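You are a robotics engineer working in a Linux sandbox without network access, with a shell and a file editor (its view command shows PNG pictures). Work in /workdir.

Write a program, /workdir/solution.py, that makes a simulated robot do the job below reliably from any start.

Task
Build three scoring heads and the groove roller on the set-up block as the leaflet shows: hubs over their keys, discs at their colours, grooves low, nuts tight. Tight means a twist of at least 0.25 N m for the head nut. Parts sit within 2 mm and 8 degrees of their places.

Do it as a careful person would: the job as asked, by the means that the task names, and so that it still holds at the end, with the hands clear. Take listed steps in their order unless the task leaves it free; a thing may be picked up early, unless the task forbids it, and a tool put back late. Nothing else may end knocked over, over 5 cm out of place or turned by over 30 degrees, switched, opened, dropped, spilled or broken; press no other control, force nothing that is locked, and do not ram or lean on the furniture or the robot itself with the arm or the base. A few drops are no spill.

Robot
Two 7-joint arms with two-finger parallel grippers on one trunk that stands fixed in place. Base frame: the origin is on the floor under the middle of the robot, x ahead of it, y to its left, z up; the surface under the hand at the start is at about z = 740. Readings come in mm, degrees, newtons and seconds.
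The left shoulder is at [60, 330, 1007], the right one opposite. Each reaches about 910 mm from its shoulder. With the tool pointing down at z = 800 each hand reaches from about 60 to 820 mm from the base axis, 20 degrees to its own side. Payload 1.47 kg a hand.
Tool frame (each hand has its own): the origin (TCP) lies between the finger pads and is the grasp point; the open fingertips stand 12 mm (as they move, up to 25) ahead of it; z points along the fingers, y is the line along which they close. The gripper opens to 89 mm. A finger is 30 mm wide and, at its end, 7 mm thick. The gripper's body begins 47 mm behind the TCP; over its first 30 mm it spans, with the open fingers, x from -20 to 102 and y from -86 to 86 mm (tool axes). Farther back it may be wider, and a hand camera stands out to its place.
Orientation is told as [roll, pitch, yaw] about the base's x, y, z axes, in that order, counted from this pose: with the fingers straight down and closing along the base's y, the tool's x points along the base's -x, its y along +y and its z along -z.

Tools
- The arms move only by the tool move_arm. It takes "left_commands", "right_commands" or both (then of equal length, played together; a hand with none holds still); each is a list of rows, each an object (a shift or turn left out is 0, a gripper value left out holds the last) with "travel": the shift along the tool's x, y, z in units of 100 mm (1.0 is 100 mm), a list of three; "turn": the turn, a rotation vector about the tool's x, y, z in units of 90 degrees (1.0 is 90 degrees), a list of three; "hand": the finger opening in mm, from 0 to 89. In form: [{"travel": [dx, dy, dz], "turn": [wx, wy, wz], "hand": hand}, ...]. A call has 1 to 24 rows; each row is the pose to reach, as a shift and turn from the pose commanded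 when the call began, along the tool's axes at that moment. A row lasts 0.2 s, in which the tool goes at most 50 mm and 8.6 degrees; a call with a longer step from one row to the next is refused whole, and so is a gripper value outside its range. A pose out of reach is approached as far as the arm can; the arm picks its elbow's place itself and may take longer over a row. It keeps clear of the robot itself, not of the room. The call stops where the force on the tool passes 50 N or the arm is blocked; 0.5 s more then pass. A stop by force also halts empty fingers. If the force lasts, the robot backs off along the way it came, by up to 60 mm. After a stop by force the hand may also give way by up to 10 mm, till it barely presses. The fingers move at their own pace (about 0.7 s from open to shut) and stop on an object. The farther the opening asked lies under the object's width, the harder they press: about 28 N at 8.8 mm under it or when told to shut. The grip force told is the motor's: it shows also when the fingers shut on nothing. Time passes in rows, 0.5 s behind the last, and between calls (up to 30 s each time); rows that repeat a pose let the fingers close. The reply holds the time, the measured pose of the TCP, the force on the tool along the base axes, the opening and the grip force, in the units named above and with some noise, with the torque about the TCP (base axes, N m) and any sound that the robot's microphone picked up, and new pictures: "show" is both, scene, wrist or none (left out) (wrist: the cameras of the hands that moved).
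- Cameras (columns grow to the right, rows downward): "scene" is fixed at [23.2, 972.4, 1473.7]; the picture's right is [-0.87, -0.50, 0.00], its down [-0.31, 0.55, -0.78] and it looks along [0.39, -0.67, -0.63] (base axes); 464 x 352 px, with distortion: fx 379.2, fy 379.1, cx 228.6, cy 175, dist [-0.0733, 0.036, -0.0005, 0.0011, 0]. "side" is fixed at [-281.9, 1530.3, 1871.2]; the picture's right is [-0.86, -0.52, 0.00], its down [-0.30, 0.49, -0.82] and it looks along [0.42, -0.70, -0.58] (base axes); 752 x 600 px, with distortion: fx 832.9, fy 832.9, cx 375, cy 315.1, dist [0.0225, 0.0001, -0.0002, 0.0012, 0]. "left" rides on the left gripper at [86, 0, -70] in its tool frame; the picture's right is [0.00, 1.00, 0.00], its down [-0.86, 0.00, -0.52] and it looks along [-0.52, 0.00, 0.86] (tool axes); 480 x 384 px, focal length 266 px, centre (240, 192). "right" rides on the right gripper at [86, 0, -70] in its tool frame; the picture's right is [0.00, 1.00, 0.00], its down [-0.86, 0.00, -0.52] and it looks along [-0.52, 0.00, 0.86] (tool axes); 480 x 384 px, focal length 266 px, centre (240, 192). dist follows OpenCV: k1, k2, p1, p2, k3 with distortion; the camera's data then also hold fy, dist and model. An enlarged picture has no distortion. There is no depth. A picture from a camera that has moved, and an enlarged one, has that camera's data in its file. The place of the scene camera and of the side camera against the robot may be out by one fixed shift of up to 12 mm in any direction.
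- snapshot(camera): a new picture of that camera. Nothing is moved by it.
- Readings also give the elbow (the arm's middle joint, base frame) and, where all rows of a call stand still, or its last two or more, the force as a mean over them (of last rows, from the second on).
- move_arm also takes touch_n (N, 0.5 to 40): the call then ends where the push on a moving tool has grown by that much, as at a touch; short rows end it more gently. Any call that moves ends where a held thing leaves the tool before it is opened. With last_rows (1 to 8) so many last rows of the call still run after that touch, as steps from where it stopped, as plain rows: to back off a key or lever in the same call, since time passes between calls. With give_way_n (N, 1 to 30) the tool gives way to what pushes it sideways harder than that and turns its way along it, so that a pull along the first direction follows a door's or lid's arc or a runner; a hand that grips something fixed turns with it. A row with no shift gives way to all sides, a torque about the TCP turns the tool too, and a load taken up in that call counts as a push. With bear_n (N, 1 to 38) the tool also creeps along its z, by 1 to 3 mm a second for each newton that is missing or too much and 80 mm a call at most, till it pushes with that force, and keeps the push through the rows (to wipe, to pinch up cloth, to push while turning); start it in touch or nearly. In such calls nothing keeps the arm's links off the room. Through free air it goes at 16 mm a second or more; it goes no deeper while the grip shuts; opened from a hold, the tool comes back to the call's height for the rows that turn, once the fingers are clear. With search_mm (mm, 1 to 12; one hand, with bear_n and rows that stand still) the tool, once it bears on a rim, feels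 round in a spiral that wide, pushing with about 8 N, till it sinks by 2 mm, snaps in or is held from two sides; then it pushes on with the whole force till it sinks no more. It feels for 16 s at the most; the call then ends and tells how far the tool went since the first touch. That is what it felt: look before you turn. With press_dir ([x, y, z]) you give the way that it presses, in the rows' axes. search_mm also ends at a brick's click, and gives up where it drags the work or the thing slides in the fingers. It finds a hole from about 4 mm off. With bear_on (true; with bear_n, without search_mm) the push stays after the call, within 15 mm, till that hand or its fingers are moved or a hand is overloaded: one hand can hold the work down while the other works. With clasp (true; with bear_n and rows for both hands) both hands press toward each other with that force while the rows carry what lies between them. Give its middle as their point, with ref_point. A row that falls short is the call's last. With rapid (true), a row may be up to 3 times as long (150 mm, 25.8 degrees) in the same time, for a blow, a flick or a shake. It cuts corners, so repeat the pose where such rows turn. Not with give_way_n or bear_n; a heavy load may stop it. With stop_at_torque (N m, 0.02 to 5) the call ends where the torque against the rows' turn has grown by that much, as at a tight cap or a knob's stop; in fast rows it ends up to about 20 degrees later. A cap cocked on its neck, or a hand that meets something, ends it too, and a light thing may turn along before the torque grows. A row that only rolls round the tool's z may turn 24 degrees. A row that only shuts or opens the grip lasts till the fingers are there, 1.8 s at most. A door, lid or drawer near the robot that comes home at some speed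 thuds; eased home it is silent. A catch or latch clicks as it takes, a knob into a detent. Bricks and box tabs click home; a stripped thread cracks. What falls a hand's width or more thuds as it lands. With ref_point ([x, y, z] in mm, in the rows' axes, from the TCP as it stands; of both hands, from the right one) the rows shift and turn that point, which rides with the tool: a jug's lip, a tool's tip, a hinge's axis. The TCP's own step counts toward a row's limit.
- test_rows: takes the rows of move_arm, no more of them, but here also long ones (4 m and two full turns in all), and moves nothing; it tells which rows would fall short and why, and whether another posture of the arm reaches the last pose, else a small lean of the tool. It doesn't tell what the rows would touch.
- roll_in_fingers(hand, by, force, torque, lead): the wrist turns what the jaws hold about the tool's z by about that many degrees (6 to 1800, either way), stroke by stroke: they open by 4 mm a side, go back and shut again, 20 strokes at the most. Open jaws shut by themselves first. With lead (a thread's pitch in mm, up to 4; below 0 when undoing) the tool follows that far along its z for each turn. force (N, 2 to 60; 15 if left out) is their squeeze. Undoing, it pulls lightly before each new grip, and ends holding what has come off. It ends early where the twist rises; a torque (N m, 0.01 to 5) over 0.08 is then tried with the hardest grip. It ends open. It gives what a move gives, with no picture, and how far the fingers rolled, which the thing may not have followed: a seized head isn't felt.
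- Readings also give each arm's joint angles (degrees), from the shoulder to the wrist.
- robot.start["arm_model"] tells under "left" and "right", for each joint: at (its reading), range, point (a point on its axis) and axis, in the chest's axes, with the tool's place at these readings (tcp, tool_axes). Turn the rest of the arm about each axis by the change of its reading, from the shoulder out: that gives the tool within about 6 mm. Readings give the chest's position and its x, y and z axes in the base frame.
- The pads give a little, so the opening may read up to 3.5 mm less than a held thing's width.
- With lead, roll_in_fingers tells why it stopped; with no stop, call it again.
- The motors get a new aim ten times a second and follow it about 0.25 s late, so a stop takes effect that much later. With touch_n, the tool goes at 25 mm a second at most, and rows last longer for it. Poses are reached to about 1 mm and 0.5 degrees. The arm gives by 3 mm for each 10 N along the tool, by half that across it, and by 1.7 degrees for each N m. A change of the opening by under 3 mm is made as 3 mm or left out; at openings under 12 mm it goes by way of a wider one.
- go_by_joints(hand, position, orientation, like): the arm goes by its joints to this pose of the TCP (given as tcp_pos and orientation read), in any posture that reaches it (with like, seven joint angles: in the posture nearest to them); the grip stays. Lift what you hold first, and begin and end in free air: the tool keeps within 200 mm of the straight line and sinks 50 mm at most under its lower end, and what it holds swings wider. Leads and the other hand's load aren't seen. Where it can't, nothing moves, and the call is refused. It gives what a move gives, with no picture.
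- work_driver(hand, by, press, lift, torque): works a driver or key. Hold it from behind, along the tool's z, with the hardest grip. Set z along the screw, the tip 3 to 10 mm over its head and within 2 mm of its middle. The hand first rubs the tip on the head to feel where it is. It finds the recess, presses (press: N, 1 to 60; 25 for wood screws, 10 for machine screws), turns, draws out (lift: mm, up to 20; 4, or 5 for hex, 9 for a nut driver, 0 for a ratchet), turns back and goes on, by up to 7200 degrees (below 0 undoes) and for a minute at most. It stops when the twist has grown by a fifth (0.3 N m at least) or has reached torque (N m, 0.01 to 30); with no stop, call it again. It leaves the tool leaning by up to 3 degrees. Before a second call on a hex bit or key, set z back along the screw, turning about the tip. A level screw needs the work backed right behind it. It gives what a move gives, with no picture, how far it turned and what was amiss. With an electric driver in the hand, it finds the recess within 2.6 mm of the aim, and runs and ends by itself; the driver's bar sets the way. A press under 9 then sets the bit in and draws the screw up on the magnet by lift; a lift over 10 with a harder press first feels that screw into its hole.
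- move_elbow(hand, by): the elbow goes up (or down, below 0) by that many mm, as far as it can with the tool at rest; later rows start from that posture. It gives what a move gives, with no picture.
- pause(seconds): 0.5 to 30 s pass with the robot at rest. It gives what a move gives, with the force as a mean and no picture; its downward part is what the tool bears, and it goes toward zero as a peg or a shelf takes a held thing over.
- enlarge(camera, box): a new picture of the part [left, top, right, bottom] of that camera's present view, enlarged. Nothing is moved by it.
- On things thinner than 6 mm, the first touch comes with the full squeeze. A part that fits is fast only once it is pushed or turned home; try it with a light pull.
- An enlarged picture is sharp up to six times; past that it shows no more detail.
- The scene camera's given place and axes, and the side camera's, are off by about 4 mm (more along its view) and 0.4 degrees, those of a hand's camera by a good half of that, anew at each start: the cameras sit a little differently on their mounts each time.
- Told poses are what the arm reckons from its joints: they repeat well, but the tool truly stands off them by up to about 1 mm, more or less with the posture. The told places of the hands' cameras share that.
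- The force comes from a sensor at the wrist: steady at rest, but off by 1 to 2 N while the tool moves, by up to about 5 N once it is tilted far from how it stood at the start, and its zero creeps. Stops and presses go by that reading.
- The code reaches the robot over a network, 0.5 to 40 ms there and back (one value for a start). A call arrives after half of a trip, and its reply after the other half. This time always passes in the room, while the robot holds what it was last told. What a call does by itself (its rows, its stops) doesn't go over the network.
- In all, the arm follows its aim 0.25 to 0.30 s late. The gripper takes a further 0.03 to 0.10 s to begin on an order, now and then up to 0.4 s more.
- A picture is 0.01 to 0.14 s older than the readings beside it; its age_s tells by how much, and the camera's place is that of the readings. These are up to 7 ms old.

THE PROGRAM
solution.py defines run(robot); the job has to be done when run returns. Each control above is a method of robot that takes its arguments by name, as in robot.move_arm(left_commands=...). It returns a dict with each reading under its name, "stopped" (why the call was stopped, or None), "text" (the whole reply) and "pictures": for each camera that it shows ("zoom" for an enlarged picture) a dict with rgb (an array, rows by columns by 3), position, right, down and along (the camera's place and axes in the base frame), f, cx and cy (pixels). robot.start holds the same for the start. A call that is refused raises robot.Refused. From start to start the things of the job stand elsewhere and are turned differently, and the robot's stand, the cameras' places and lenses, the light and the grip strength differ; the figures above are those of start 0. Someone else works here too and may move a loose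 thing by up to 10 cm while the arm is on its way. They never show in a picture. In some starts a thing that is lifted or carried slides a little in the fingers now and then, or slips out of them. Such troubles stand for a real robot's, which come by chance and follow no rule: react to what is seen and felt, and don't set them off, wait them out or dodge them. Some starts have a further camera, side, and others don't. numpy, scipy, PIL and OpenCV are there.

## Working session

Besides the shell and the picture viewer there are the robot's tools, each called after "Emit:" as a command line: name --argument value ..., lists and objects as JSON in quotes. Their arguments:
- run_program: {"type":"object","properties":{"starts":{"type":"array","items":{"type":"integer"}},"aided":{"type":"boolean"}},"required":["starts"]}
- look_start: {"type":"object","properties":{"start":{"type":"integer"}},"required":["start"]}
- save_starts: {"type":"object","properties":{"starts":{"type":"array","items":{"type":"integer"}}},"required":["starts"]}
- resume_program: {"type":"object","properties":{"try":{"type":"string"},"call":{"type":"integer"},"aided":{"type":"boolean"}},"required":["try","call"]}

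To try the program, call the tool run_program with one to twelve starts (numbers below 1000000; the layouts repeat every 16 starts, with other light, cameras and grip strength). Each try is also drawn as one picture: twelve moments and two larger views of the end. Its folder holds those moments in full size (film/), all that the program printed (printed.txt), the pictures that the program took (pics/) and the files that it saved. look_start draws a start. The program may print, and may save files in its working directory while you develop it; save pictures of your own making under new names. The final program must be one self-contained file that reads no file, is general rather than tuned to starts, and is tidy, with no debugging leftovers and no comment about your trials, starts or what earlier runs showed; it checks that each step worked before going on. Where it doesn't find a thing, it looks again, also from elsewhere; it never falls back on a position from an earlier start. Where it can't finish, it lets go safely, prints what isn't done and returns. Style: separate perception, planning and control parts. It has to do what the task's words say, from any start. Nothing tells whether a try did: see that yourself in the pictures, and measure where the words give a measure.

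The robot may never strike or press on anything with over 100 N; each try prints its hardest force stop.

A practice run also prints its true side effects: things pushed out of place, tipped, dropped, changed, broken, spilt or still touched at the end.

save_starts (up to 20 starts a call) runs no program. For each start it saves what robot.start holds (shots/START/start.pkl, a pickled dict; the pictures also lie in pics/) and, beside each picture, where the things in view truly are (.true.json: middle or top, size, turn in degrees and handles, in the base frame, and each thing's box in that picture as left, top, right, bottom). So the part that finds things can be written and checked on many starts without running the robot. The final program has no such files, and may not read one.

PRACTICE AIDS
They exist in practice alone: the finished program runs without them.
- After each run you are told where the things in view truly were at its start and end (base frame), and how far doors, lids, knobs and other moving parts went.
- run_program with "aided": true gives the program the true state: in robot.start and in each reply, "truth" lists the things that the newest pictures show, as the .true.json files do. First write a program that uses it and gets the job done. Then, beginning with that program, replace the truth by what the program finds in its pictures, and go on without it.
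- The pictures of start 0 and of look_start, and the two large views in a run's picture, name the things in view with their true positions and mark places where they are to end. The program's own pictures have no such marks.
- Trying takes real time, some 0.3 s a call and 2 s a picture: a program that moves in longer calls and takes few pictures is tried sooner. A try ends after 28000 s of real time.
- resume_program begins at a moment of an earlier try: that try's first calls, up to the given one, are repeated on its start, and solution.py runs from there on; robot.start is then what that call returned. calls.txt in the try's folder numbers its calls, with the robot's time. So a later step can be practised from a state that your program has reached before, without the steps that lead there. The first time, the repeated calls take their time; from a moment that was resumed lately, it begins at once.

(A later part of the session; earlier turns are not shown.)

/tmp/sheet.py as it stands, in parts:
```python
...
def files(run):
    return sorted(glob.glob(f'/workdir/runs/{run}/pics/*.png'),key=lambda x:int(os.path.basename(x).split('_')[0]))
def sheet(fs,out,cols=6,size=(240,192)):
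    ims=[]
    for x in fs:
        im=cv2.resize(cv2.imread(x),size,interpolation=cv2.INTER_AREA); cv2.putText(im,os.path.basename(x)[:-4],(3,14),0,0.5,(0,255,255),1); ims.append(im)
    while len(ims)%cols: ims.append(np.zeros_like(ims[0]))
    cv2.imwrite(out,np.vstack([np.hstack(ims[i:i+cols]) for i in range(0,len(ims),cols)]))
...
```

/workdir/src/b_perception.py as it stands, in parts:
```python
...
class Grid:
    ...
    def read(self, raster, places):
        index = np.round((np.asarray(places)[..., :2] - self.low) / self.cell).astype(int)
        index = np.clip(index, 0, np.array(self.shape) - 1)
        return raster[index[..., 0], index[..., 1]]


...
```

```bash
cd /workdir && cat /tmp/sheet.py; python3 - <<'E'
exec(open('/tmp/sheet.py').read())
import cv2,numpy as np
rows=[]
for n in range(500,512):
    fs=files(f'040_start{n}')[-4:] if files(f'040_start{n}') else files(f'runs/040_start{n}')[-4:]
    ims=[cv2.resize(cv2.imread(f),(200,160),interpolation=cv2.INTER_AREA) for f in fs]
    cv2.putText(ims[0],str(n),(3,16),0,.55,(0,255,255),2)
    rows.append(np.hstack(ims))
cv2.imwrite('/tmp/end040.png',np.vstack([np.hstack(rows[i:i+2]) for i in range(0,12,2)]))
E
```

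```text
import glob,cv2,numpy as np,os,sys,json
def files(run):
    return sorted(glob.glob(f'/workdir/runs/{run}/pics/*.png'),key=lambda x:int(os.path.basename(x).split('_')[0]))
def sheet(fs,out,cols=6,size=(240,192)):
    ims=[]
    for x in fs:
        im=cv2.resize(cv2.imread(x),size,interpolation=cv2.INTER_AREA); cv2.putText(im,os.path.basename(x)[:-4],(3,14),0,0.5,(0,255,255),1); ims.append(im)
    while len(ims)%cols: ims.append(np.zeros_like(ims[0]))
    cv2.imwrite(out,np.vstack([np.hstack(ims[i:i+cols]) for i in range(0,len(ims),cols)]))
def rng(run,a,b): return [f for f in files(run) if a<=int(os.path.basename(f).split('_')[0])<=b]
```

View /tmp/end040.png

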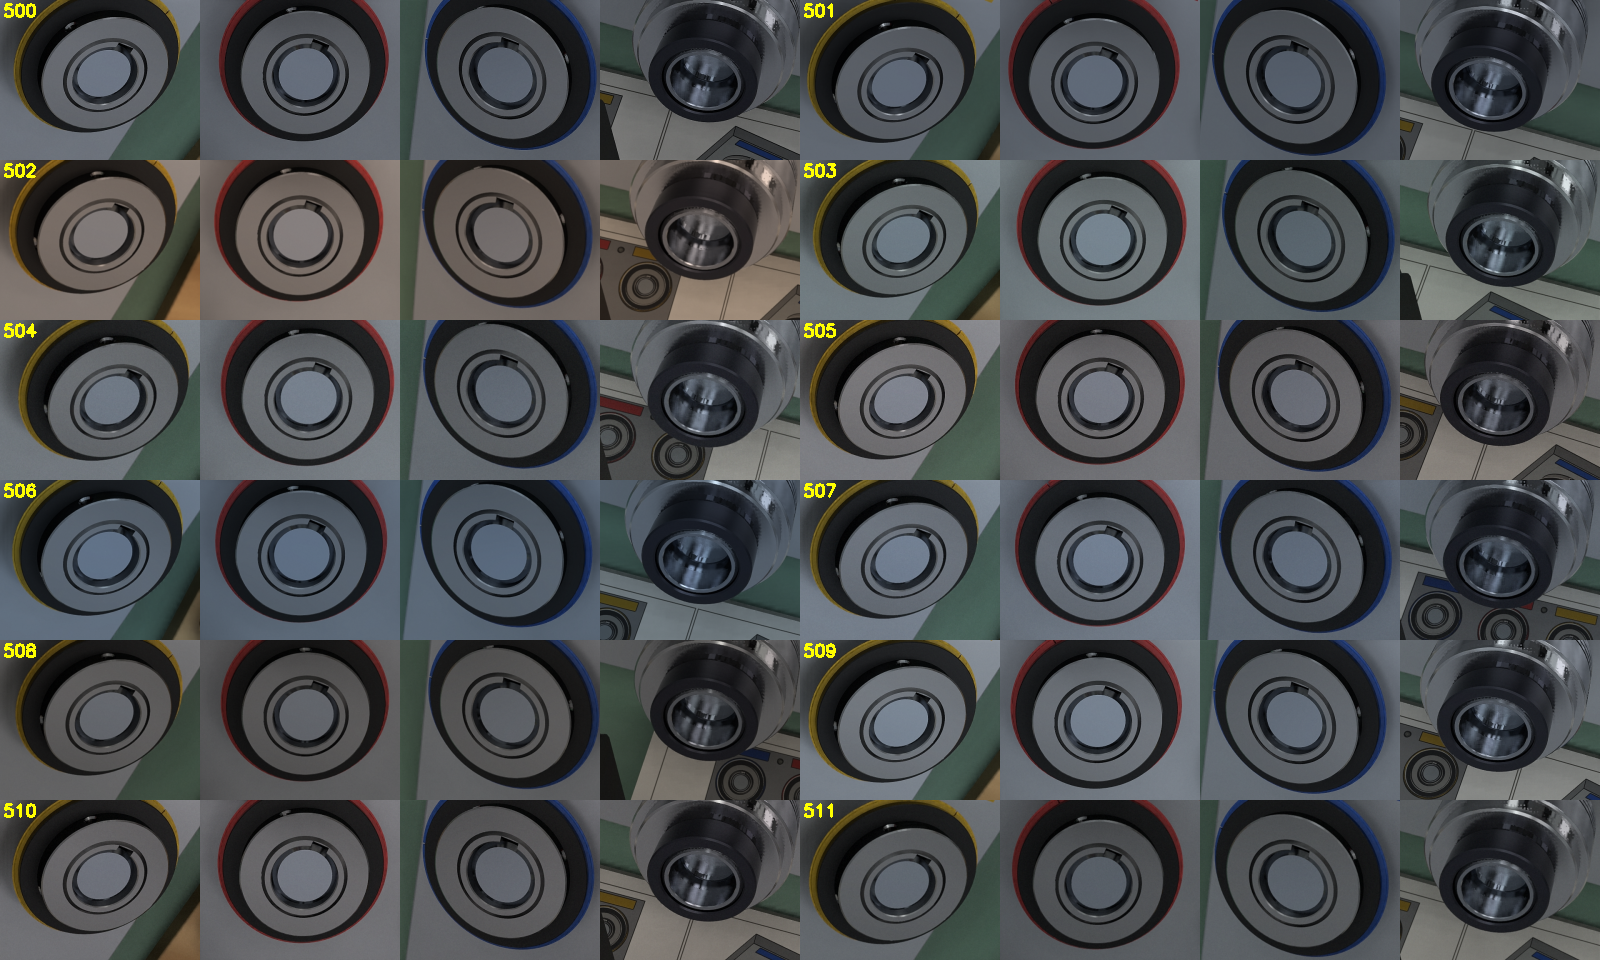

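View /workdir/runs/040_start506/film.png

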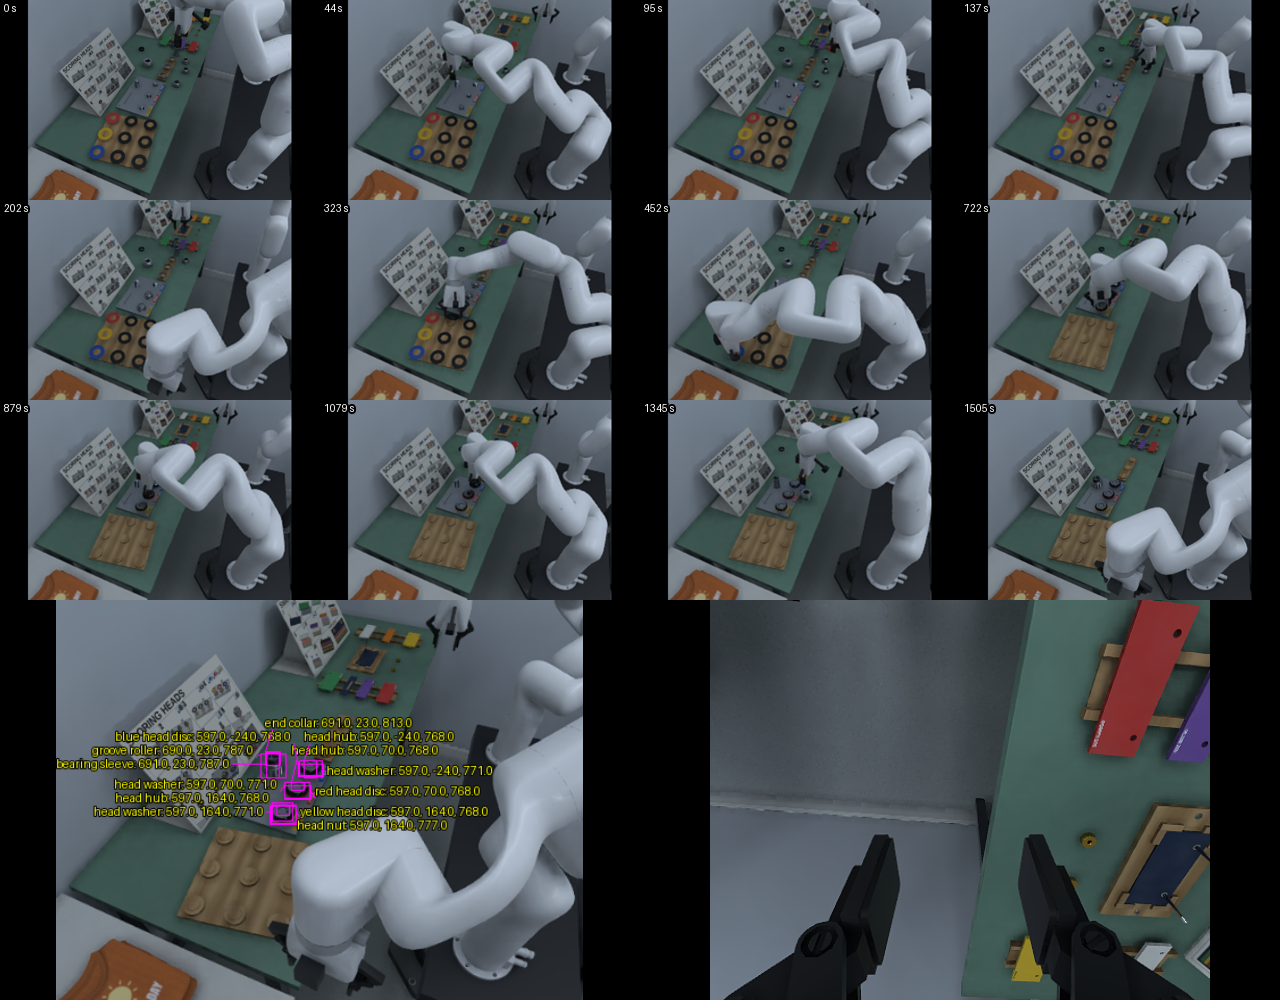

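Emit:
run_program --starts '[512,513,514,515,528,529,530,531]'

```text
start 512: the program ran to its end; ended at 1160 s after 549 calls; force stops 0; side effects: none; picture: runs/041_start512/film.png
truly, at the start (base frame, mm): head hub middle [403.0, 60.0, 754.0], turned -109.0 degrees; head washer middle [412.0, 629.0, 759.0], turned -87.0 degrees; yellow head disc middle [613.0, 543.0, 758.0], turned -87.0 degrees; head washer middle [418.0, 531.0, 759.0], turned -87.0 degrees; head hub middle [470.0, -59.0, 754.0], turned 20.0 degrees; head washer middle [423.0, 433.0, 759.0], turned -87.0 degrees; red head disc middle [619.0, 445.0, 758.0], turned -17.0 degrees; head washer middle [510.0, 635.0, 759.0], turned -87.0 degrees; head hub middle [428.0, -138.0, 754.0], turned 105.0 degrees; head washer middle [516.0, 537.0, 759.0], turned -87.0 degrees; blue head disc middle [608.0, 640.0, 758.0], turned 53.0 degrees; head washer middle [521.0, 439.0, 759.0], turned -87.0 degrees; bearing sleeve middle [437.0, 140.0, 773.0], turned -160.0 degrees; groove roller middle [656.0, -142.0, 760.0], turned 128.0 degrees; end collar middle [695.0, -237.0, 746.0], turned -58.0 degrees; head nut middle [563.0, 6.0, 761.0], turned -94.0 degrees
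truly, at the end (base frame, mm): head hub middle [547.0, 314.0, 768.0], turned -92.0 degrees; head washer middle [547.0, 126.0, 771.0], turned -158.0 degrees; yellow head disc middle [547.0, 314.0, 768.0], turned -114.0 degrees; head washer middle [547.0, 314.0, 771.0], turned -126.0 degrees; head hub middle [547.0, 220.0, 768.0], turned -93.0 degrees; head washer middle [547.0, 219.0, 765.0], turned 156.0 degrees; red head disc middle [547.0, 220.0, 768.0], turned -131.0 degrees; head washer middle [547.0, 219.0, 771.0], turned 137.0 degrees; head hub middle [547.0, 126.0, 768.0], turned -92.0 degrees; head washer middle [547.0, 125.0, 765.0], turned -136.0 degrees; blue head disc middle [547.0, 125.0, 768.0], turned -2.0 degrees; head washer middle [547.0, 314.0, 765.0], turned -108.0 degrees; bearing sleeve middle [641.0, 173.0, 787.0], turned -160.0 degrees; groove roller middle [640.0, 173.0, 787.0], turned 137.0 degrees; end collar middle [641.0, 173.0, 813.0], turned -59.0 degrees; head nut middle [547.0, 314.0, 777.0], turned -53.0 degrees
Nut for the yellow peg: stopped in row 8 (left hand): the held thing left the tool; the commanded pose is now the measured one
All parts are fitted.

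start 513: the program ran to its end; ended at 1405 s after 671 calls; force stops 0; side effects: none; picture: runs/041_start513/film.png
truly, at the start (base frame, mm): head hub middle [533.0, -4.0, 754.0], turned -87.0 degrees; head washer middle [535.0, 592.0, 759.0], turned -91.0 degrees; yellow head disc middle [730.0, 492.0, 758.0], turned -91.0 degrees; head washer middle [534.0, 494.0, 759.0], turned -91.0 degrees; head hub middle [553.0, -144.0, 754.0], turned -159.0 degrees; head washer middle [533.0, 396.0, 759.0], turned -91.0 degrees; red head disc middle [729.0, 394.0, 758.0], turned -21.0 degrees; head washer middle [633.0, 591.0, 759.0], turned -91.0 degrees; head hub middle [528.0, -232.0, 754.0], turned -70.0 degrees; head washer middle [632.0, 493.0, 759.0], turned -91.0 degrees; blue head disc middle [731.0, 590.0, 758.0], turned 49.0 degrees; head washer middle [631.0, 395.0, 759.0], turned -91.0 degrees; bearing sleeve middle [538.0, 113.0, 773.0], turned 39.0 degrees; groove roller middle [742.0, -158.0, 760.0], turned -75.0 degrees; end collar middle [861.0, -213.0, 746.0], turned -82.0 degrees; head nut middle [645.0, -42.0, 761.0], turned -90.0 degrees
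truly, at the end (base frame, mm): head hub middle [647.0, 264.0, 768.0], turned -92.0 degrees; head washer middle [647.0, 76.0, 771.0], turned 60.0 degrees; yellow head disc middle [647.0, 264.0, 768.0], turned -114.0 degrees; head washer middle [647.0, 264.0, 771.0], turned -172.0 degrees; head hub middle [647.0, 170.0, 768.0], turned -91.0 degrees; head washer middle [647.0, 170.0, 765.0], turned 165.0 degrees; red head disc middle [647.0, 170.0, 768.0], turned -118.0 degrees; head washer middle [647.0, 170.0, 771.0], turned 153.0 degrees; head hub middle [647.0, 76.0, 768.0], turned -91.0 degrees; head washer middle [647.0, 76.0, 765.0], turned 117.0 degrees; blue head disc middle [647.0, 76.0, 768.0], turned -104.0 degrees; head washer middle [647.0, 264.0, 765.0], turned -114.0 degrees; bearing sleeve middle [741.0, 123.0, 787.0], turned 36.0 degrees; groove roller middle [741.0, 123.0, 787.0], turned -79.0 degrees; end collar middle [741.0, 123.0, 813.0], turned -93.0 degrees; head nut middle [647.0, 264.0, 777.0], turned -103.0 degrees
Washer for the yellow peg: stopped in row 7 (left hand): the held thing left the tool; the commanded pose is now the measured one
Washer for the blue peg: stopped in row 13 (left hand): the held thing left the tool; the commanded pose is now the measured one
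Collar for the tall peg: stopped in row 7 (left hand): the held thing left the tool; the commanded pose is now the measured one
All parts are fitted.

start 514: the program ran to its end; ended at 1434 s after 686 calls; force stops 0; side effects: none; picture: runs/041_start514/film.png
truly, at the start (base frame, mm): head hub middle [471.0, -66.0, 754.0], turned 153.0 degrees; head washer middle [464.0, 493.0, 759.0], turned -90.0 degrees; yellow head disc middle [661.0, 395.0, 758.0], turned -90.0 degrees; head washer middle [465.0, 395.0, 759.0], turned -90.0 degrees; head hub middle [493.0, -205.0, 754.0], turned 134.0 degrees; head washer middle [465.0, 297.0, 759.0], turned -90.0 degrees; red head disc middle [661.0, 297.0, 758.0], turned -20.0 degrees; head washer middle [562.0, 493.0, 759.0], turned -90.0 degrees; head hub middle [557.0, -376.0, 754.0], turned 13.0 degrees; head washer middle [563.0, 395.0, 759.0], turned -90.0 degrees; blue head disc middle [660.0, 493.0, 758.0], turned 50.0 degrees; head washer middle [563.0, 297.0, 759.0], turned -90.0 degrees; bearing sleeve middle [464.0, 13.0, 773.0], turned -136.0 degrees; groove roller middle [873.0, -210.0, 760.0], turned 155.0 degrees; end collar middle [852.0, -341.0, 746.0], turned 92.0 degrees; head nut middle [695.0, -122.0, 761.0], turned -88.0 degrees
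truly, at the end (base frame, mm): head hub middle [597.0, 164.0, 768.0], turned -92.0 degrees; head washer middle [597.0, -24.0, 771.0], turned -149.0 degrees; yellow head disc middle [597.0, 164.0, 768.0], turned -117.0 degrees; head washer middle [597.0, 164.0, 771.0], turned -123.0 degrees; head hub middle [597.0, 70.0, 768.0], turned -92.0 degrees; head washer middle [597.0, 70.0, 765.0], turned -115.0 degrees; red head disc middle [597.0, 70.0, 768.0], turned -45.0 degrees; head washer middle [597.0, 70.0, 771.0], turned -132.0 degrees; head hub middle [597.0, -24.0, 768.0], turned -94.0 degrees; head washer middle [597.0, -24.0, 765.0], turned -134.0 degrees; blue head disc middle [597.0, -24.0, 768.0], turned -3.0 degrees; head washer middle [597.0, 164.0, 765.0], turned -108.0 degrees; bearing sleeve middle [691.0, 23.0, 787.0], turned -134.0 degrees; groove roller middle [691.0, 23.0, 787.0], turned 126.0 degrees; end collar middle [691.0, 23.0, 813.0], turned 71.0 degrees; head nut middle [597.0, 164.0, 777.0], turned -129.0 degrees
Hub for the red peg: the hub is not where it should be
All parts are fitted.

start 515: the program ran to its end; ended at 1187 s after 551 calls; force stops 0; side effects: none; picture: runs/041_start515/film.png
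truly, at the start (base frame, mm): head hub middle [363.0, 110.0, 754.0], turned 143.0 degrees; head washer middle [390.0, 636.0, 759.0], turned -92.0 degrees; yellow head disc middle [582.0, 530.0, 758.0], turned -92.0 degrees; head washer middle [386.0, 538.0, 759.0], turned -92.0 degrees; head hub middle [368.0, 3.0, 754.0], turned 45.0 degrees; head washer middle [382.0, 440.0, 759.0], turned -92.0 degrees; red head disc middle [578.0, 432.0, 758.0], turned -22.0 degrees; head washer middle [488.0, 632.0, 759.0], turned -92.0 degrees; head hub middle [377.0, -170.0, 754.0], turned 95.0 degrees; head washer middle [484.0, 534.0, 759.0], turned -92.0 degrees; blue head disc middle [586.0, 628.0, 758.0], turned 48.0 degrees; head washer middle [480.0, 436.0, 759.0], turned -92.0 degrees; bearing sleeve middle [603.0, -228.0, 773.0], turned -121.0 degrees; groove roller middle [616.0, 8.0, 760.0], turned -67.0 degrees; end collar middle [687.0, -168.0, 746.0], turned -121.0 degrees; head nut middle [520.0, 15.0, 761.0], turned -100.0 degrees
truly, at the end (base frame, mm): head hub middle [497.0, 314.0, 768.0], turned -93.0 degrees; head washer middle [497.0, 126.0, 771.0], turned -163.0 degrees; yellow head disc middle [497.0, 314.0, 768.0], turned -121.0 degrees; head washer middle [497.0, 314.0, 771.0], turned -132.0 degrees; head hub middle [497.0, 220.0, 768.0], turned -90.0 degrees; head washer middle [497.0, 220.0, 765.0], turned -130.0 degrees; red head disc middle [497.0, 220.0, 768.0], turned -52.0 degrees; head washer middle [497.0, 220.0, 771.0], turned -144.0 degrees; head hub middle [497.0, 126.0, 768.0], turned -92.0 degrees; head washer middle [497.0, 126.0, 765.0], turned -148.0 degrees; blue head disc middle [497.0, 126.0, 768.0], turned -13.0 degrees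; head washer middle [497.0, 314.0, 765.0], turned -113.0 degrees; bearing sleeve middle [591.0, 173.0, 787.0], turned -86.0 degrees; groove roller middle [591.0, 173.0, 787.0], turned -69.0 degrees; end collar middle [591.0, 173.0, 813.0], turned -119.0 degrees; head nut middle [497.0, 314.0, 777.0], turned -111.0 degrees
Hub for the red peg: stopped in row 5 (left hand): the held thing left the tool; the commanded pose is now the measured one
All parts are fitted.

start 528: the program ran to its end; ended at 1187 s after 564 calls; force stops 0; side effects: none; picture: runs/041_start528/film.png
truly, at the start (base frame, mm): head hub middle [403.0, 60.0, 754.0], turned -109.0 degrees; head washer middle [412.0, 629.0, 759.0], turned -87.0 degrees; yellow head disc middle [613.0, 543.0, 758.0], turned -87.0 degrees; head washer middle [418.0, 531.0, 759.0], turned -87.0 degrees; head hub middle [470.0, -59.0, 754.0], turned 20.0 degrees; head washer middle [423.0, 433.0, 759.0], turned -87.0 degrees; red head disc middle [619.0, 445.0, 758.0], turned -17.0 degrees; head washer middle [510.0, 635.0, 759.0], turned -87.0 degrees; head hub middle [428.0, -138.0, 754.0], turned 105.0 degrees; head washer middle [516.0, 537.0, 759.0], turned -87.0 degrees; blue head disc middle [608.0, 640.0, 758.0], turned 53.0 degrees; head washer middle [521.0, 439.0, 759.0], turned -87.0 degrees; bearing sleeve middle [437.0, 140.0, 773.0], turned -160.0 degrees; groove roller middle [656.0, -142.0, 760.0], turned 128.0 degrees; end collar middle [695.0, -237.0, 746.0], turned -58.0 degrees; head nut middle [563.0, 6.0, 761.0], turned -94.0 degrees
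truly, at the end (base frame, mm): head hub middle [547.0, 314.0, 768.0], turned -92.0 degrees; head washer middle [547.0, 125.0, 771.0], turned 177.0 degrees; yellow head disc middle [547.0, 314.0, 768.0], turned -115.0 degrees; head washer middle [547.0, 314.0, 771.0], turned 161.0 degrees; head hub middle [547.0, 220.0, 768.0], turned -93.0 degrees; head washer middle [547.0, 220.0, 765.0], turned -120.0 degrees; red head disc middle [547.0, 220.0, 768.0], turned -47.0 degrees; head washer middle [547.0, 220.0, 771.0], turned -138.0 degrees; head hub middle [547.0, 126.0, 768.0], turned -93.0 degrees; head washer middle [547.0, 125.0, 765.0], turned -135.0 degrees; blue head disc middle [547.0, 125.0, 768.0], turned -5.0 degrees; head washer middle [547.0, 314.0, 765.0], turned -108.0 degrees; bearing sleeve middle [641.0, 173.0, 787.0], turned -160.0 degrees; groove roller middle [641.0, 173.0, 787.0], turned 137.0 degrees; end collar middle [641.0, 173.0, 813.0], turned -57.0 degrees; head nut middle [547.0, 314.0, 777.0], turned -103.0 degrees
Washer for the yellow peg: stopped in row 10 (left hand): the held thing left the tool; the commanded pose is now the measured one
Washer for the blue peg: stopped in row 8 (left hand): the held thing left the tool; the commanded pose is now the measured one
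All parts are fitted.

start 529: the program ran to its end; ended at 1282 s after 604 calls; force stops 0; side effects: none; picture: runs/041_start529/film.png
truly, at the start (base frame, mm): head hub middle [533.0, -4.0, 754.0], turned -87.0 degrees; head washer middle [536.0, 592.0, 759.0], turned -91.0 degrees; yellow head disc middle [730.0, 492.0, 758.0], turned -91.0 degrees; head washer middle [534.0, 494.0, 759.0], turned -91.0 degrees; head hub middle [553.0, -144.0, 754.0], turned -159.0 degrees; head washer middle [533.0, 396.0, 759.0], turned -91.0 degrees; red head disc middle [729.0, 394.0, 758.0], turned -21.0 degrees; head washer middle [634.0, 591.0, 759.0], turned -91.0 degrees; head hub middle [528.0, -232.0, 754.0], turned -70.0 degrees; head washer middle [632.0, 493.0, 759.0], turned -91.0 degrees; blue head disc middle [732.0, 590.0, 758.0], turned 49.0 degrees; head washer middle [631.0, 395.0, 759.0], turned -91.0 degrees; bearing sleeve middle [538.0, 113.0, 773.0], turned 39.0 degrees; groove roller middle [742.0, -158.0, 760.0], turned -75.0 degrees; end collar middle [861.0, -213.0, 746.0], turned -82.0 degrees; head nut middle [645.0, -42.0, 761.0], turned -90.0 degrees
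truly, at the end (base frame, mm): head hub middle [647.0, 264.0, 768.0], turned -93.0 degrees; head washer middle [647.0, 76.0, 771.0], turned -145.0 degrees; yellow head disc middle [648.0, 264.0, 768.0], turned -114.0 degrees; head washer middle [647.0, 264.0, 771.0], turned -120.0 degrees; head hub middle [647.0, 170.0, 768.0], turned -92.0 degrees; head washer middle [647.0, 170.0, 765.0], turned -121.0 degrees; red head disc middle [647.0, 170.0, 768.0], turned -44.0 degrees; head washer middle [647.0, 170.0, 771.0], turned -133.0 degrees; head hub middle [647.0, 76.0, 768.0], turned -93.0 degrees; head washer middle [647.0, 76.0, 765.0], turned -132.0 degrees; blue head disc middle [647.0, 75.0, 768.0], turned 6.0 degrees; head washer middle [647.0, 263.0, 765.0], turned -107.0 degrees; bearing sleeve middle [741.0, 123.0, 787.0], turned 34.0 degrees; groove roller middle [740.0, 123.0, 787.0], turned -79.0 degrees; end collar middle [741.0, 123.0, 813.0], turned -82.0 degrees; head nut middle [647.0, 264.0, 777.0], turned -102.0 degrees
All parts are fitted.

start 530: the program ran to its end; ended at 1382 s after 660 calls; force stops 0; side effects: none; picture: runs/041_start530/film.png
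truly, at the start (base frame, mm): head hub middle [471.0, -66.0, 754.0], turned 153.0 degrees; head washer middle [464.0, 493.0, 759.0], turned -90.0 degrees; yellow head disc middle [661.0, 395.0, 758.0], turned -90.0 degrees; head washer middle [465.0, 395.0, 759.0], turned -90.0 degrees; head hub middle [493.0, -206.0, 754.0], turned 134.0 degrees; head washer middle [465.0, 297.0, 759.0], turned -90.0 degrees; red head disc middle [661.0, 297.0, 758.0], turned -20.0 degrees; head washer middle [562.0, 493.0, 759.0], turned -90.0 degrees; head hub middle [557.0, -376.0, 754.0], turned 13.0 degrees; head washer middle [563.0, 395.0, 759.0], turned -90.0 degrees; blue head disc middle [660.0, 493.0, 758.0], turned 50.0 degrees; head washer middle [563.0, 297.0, 759.0], turned -90.0 degrees; bearing sleeve middle [464.0, 13.0, 773.0], turned -136.0 degrees; groove roller middle [873.0, -210.0, 760.0], turned 155.0 degrees; end collar middle [852.0, -341.0, 746.0], turned 92.0 degrees; head nut middle [695.0, -122.0, 761.0], turned -88.0 degrees
truly, at the end (base frame, mm): head hub middle [597.0, 164.0, 768.0], turned -92.0 degrees; head washer middle [597.0, -24.0, 771.0], turned -151.0 degrees; yellow head disc middle [597.0, 164.0, 768.0], turned -118.0 degrees; head washer middle [597.0, 164.0, 771.0], turned -122.0 degrees; head hub middle [597.0, 70.0, 768.0], turned -92.0 degrees; head washer middle [597.0, 70.0, 765.0], turned -116.0 degrees; red head disc middle [597.0, 70.0, 768.0], turned -45.0 degrees; head washer middle [597.0, 70.0, 771.0], turned -137.0 degrees; head hub middle [597.0, -24.0, 768.0], turned -93.0 degrees; head washer middle [597.0, -24.0, 765.0], turned -134.0 degrees; blue head disc middle [597.0, -24.0, 768.0], turned -4.0 degrees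; head washer middle [597.0, 163.0, 765.0], turned -110.0 degrees; bearing sleeve middle [691.0, 23.0, 787.0], turned -133.0 degrees; groove roller middle [691.0, 22.0, 787.0], turned 136.0 degrees; end collar middle [691.0, 23.0, 813.0], turned 81.0 degrees; head nut middle [597.0, 164.0, 777.0], turned -103.0 degrees
All parts are fitted.

start 531: the program ran to its end; ended at 1173 s after 545 calls; force stops 0; side effects: none; picture: runs/041_start531/film.png
truly, at the start (base frame, mm): head hub middle [363.0, 110.0, 754.0], turned 143.0 degrees; head washer middle [390.0, 636.0, 759.0], turned -92.0 degrees; yellow head disc middle [582.0, 530.0, 758.0], turned -92.0 degrees; head washer middle [386.0, 538.0, 759.0], turned -92.0 degrees; head hub middle [368.0, 3.0, 754.0], turned 45.0 degrees; head washer middle [382.0, 440.0, 759.0], turned -92.0 degrees; red head disc middle [578.0, 432.0, 758.0], turned -22.0 degrees; head washer middle [488.0, 632.0, 759.0], turned -92.0 degrees; head hub middle [377.0, -170.0, 754.0], turned 95.0 degrees; head washer middle [484.0, 534.0, 759.0], turned -92.0 degrees; blue head disc middle [586.0, 628.0, 758.0], turned 48.0 degrees; head washer middle [480.0, 436.0, 759.0], turned -92.0 degrees; bearing sleeve middle [603.0, -228.0, 773.0], turned -121.0 degrees; groove roller middle [616.0, 8.0, 760.0], turned -67.0 degrees; end collar middle [687.0, -168.0, 746.0], turned -121.0 degrees; head nut middle [520.0, 15.0, 761.0], turned -100.0 degrees
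truly, at the end (base frame, mm): head hub middle [497.0, 314.0, 768.0], turned -94.0 degrees; head washer middle [497.0, 126.0, 771.0], turned -163.0 degrees; yellow head disc middle [497.0, 314.0, 768.0], turned -121.0 degrees; head washer middle [497.0, 314.0, 771.0], turned -132.0 degrees; head hub middle [497.0, 220.0, 768.0], turned -92.0 degrees; head washer middle [497.0, 219.0, 765.0], turned -130.0 degrees; red head disc middle [497.0, 219.0, 768.0], turned -50.0 degrees; head washer middle [497.0, 220.0, 771.0], turned -146.0 degrees; head hub middle [497.0, 126.0, 768.0], turned -92.0 degrees; head washer middle [497.0, 125.0, 765.0], turned -148.0 degrees; blue head disc middle [497.0, 126.0, 768.0], turned -11.0 degrees; head washer middle [497.0, 314.0, 765.0], turned -113.0 degrees; bearing sleeve middle [591.0, 173.0, 787.0], turned -120.0 degrees; groove roller middle [591.0, 172.0, 787.0], turned -68.0 degrees; end collar middle [591.0, 173.0, 813.0], turned -120.0 degrees; head nut middle [497.0, 314.0, 777.0], turned -111.0 degrees
All parts are fitted.
```

```bash
cd /workdir && python3 - <<'E'
exec(open('/tmp/sheet.py').read())
fs=[files(f'040_start{n}')[-1] for n in (501,506,511)]
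sheet(fs,'/tmp/roll.png',cols=3,size=(480,384))
E
cmp solution.py dev/final_040.py && echo same
```

```text
same
```

View /tmp/roll.png

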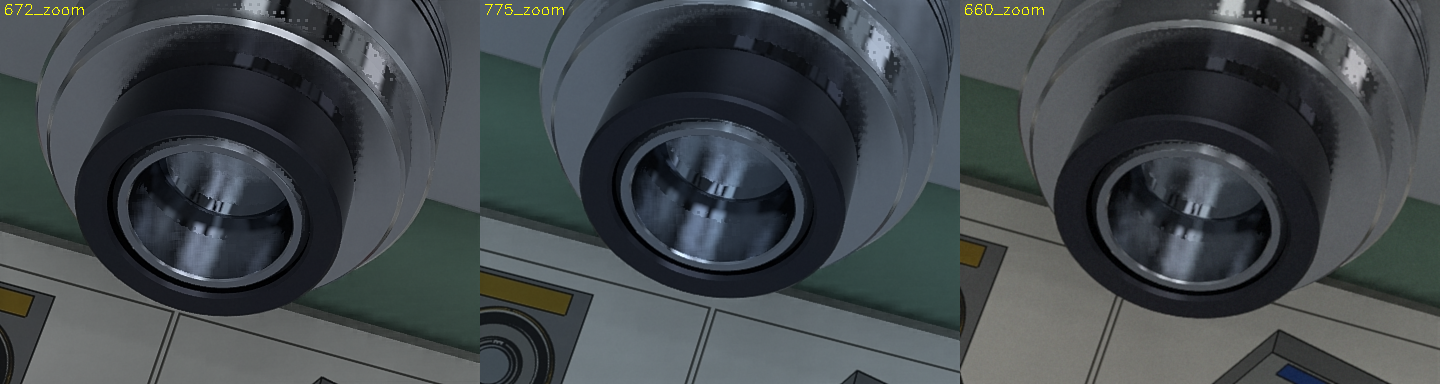

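```bash
cd /workdir && python3 - <<'E'
exec(open('/tmp/sheet.py').read())
rows=[]
for n in (512,513,514,515,528,529,530,531):
    ims=[cv2.resize(cv2.imread(f),(200,160),interpolation=cv2.INTER_AREA) for f in files(f'041_start{n}')[-4:]]
    cv2.putText(ims[0],str(n),(3,16),0,.55,(0,255,255),2); rows.append(np.hstack(ims))
cv2.imwrite('/tmp/end041.png',np.vstack([np.hstack(rows[i:i+2]) for i in range(0,8,2)]))
E
for k in "left the tool" "hand$" "not where it should be" "All parts are fitted"; do echo "$k: $(cat runs/04[01]_*/printed.txt | grep -c "$k") times in $(grep -l "$k" runs/04[01]_*/printed.txt | wc -l) tries"; done
grep -l -E "left the tool|hand$" runs/04[01]_*/printed.txt | wc -l; cmp solution.py dev/final_040.py && echo unchanged
```

```text
left the tool: 18 times in 8 tries
hand$: 2 times in 2 tries
not where it should be: 9 times in 8 tries
All parts are fitted: 20 times in 20 tries
9
unchanged
```

View /tmp/end041.png

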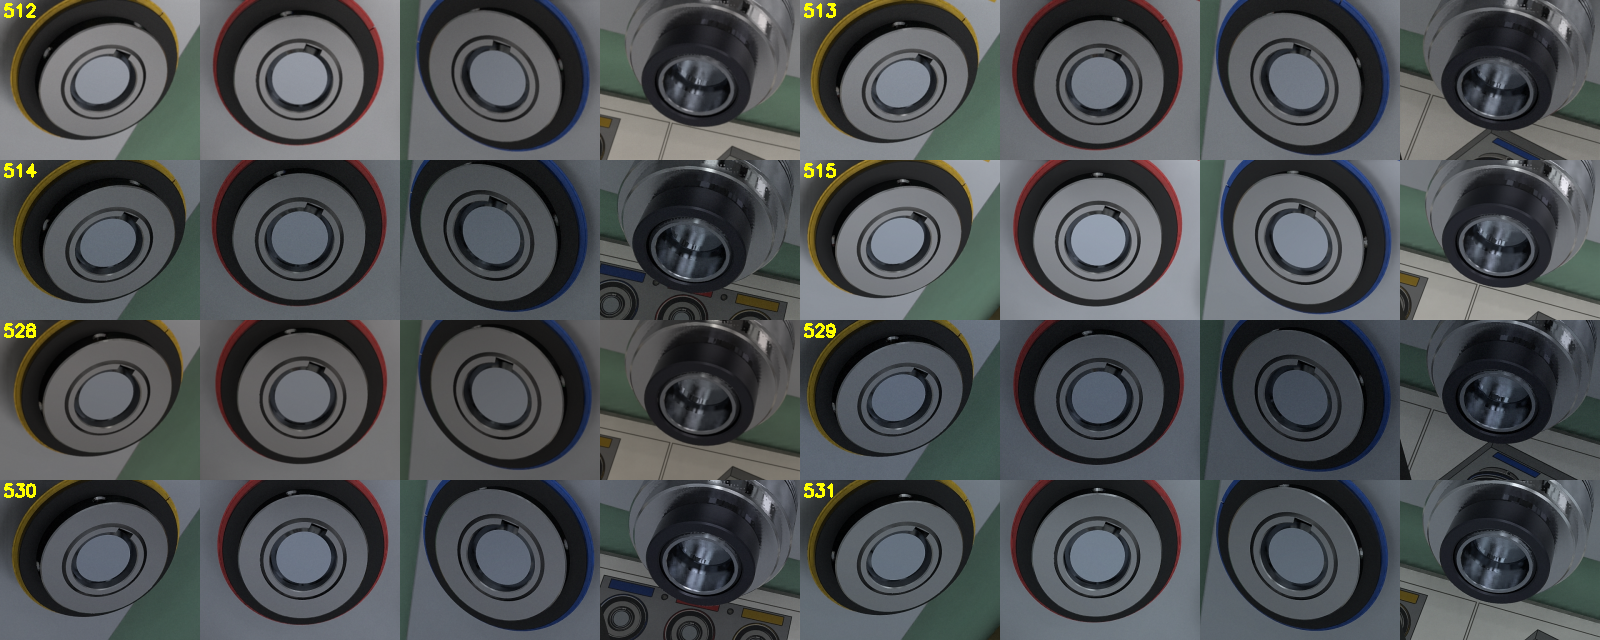

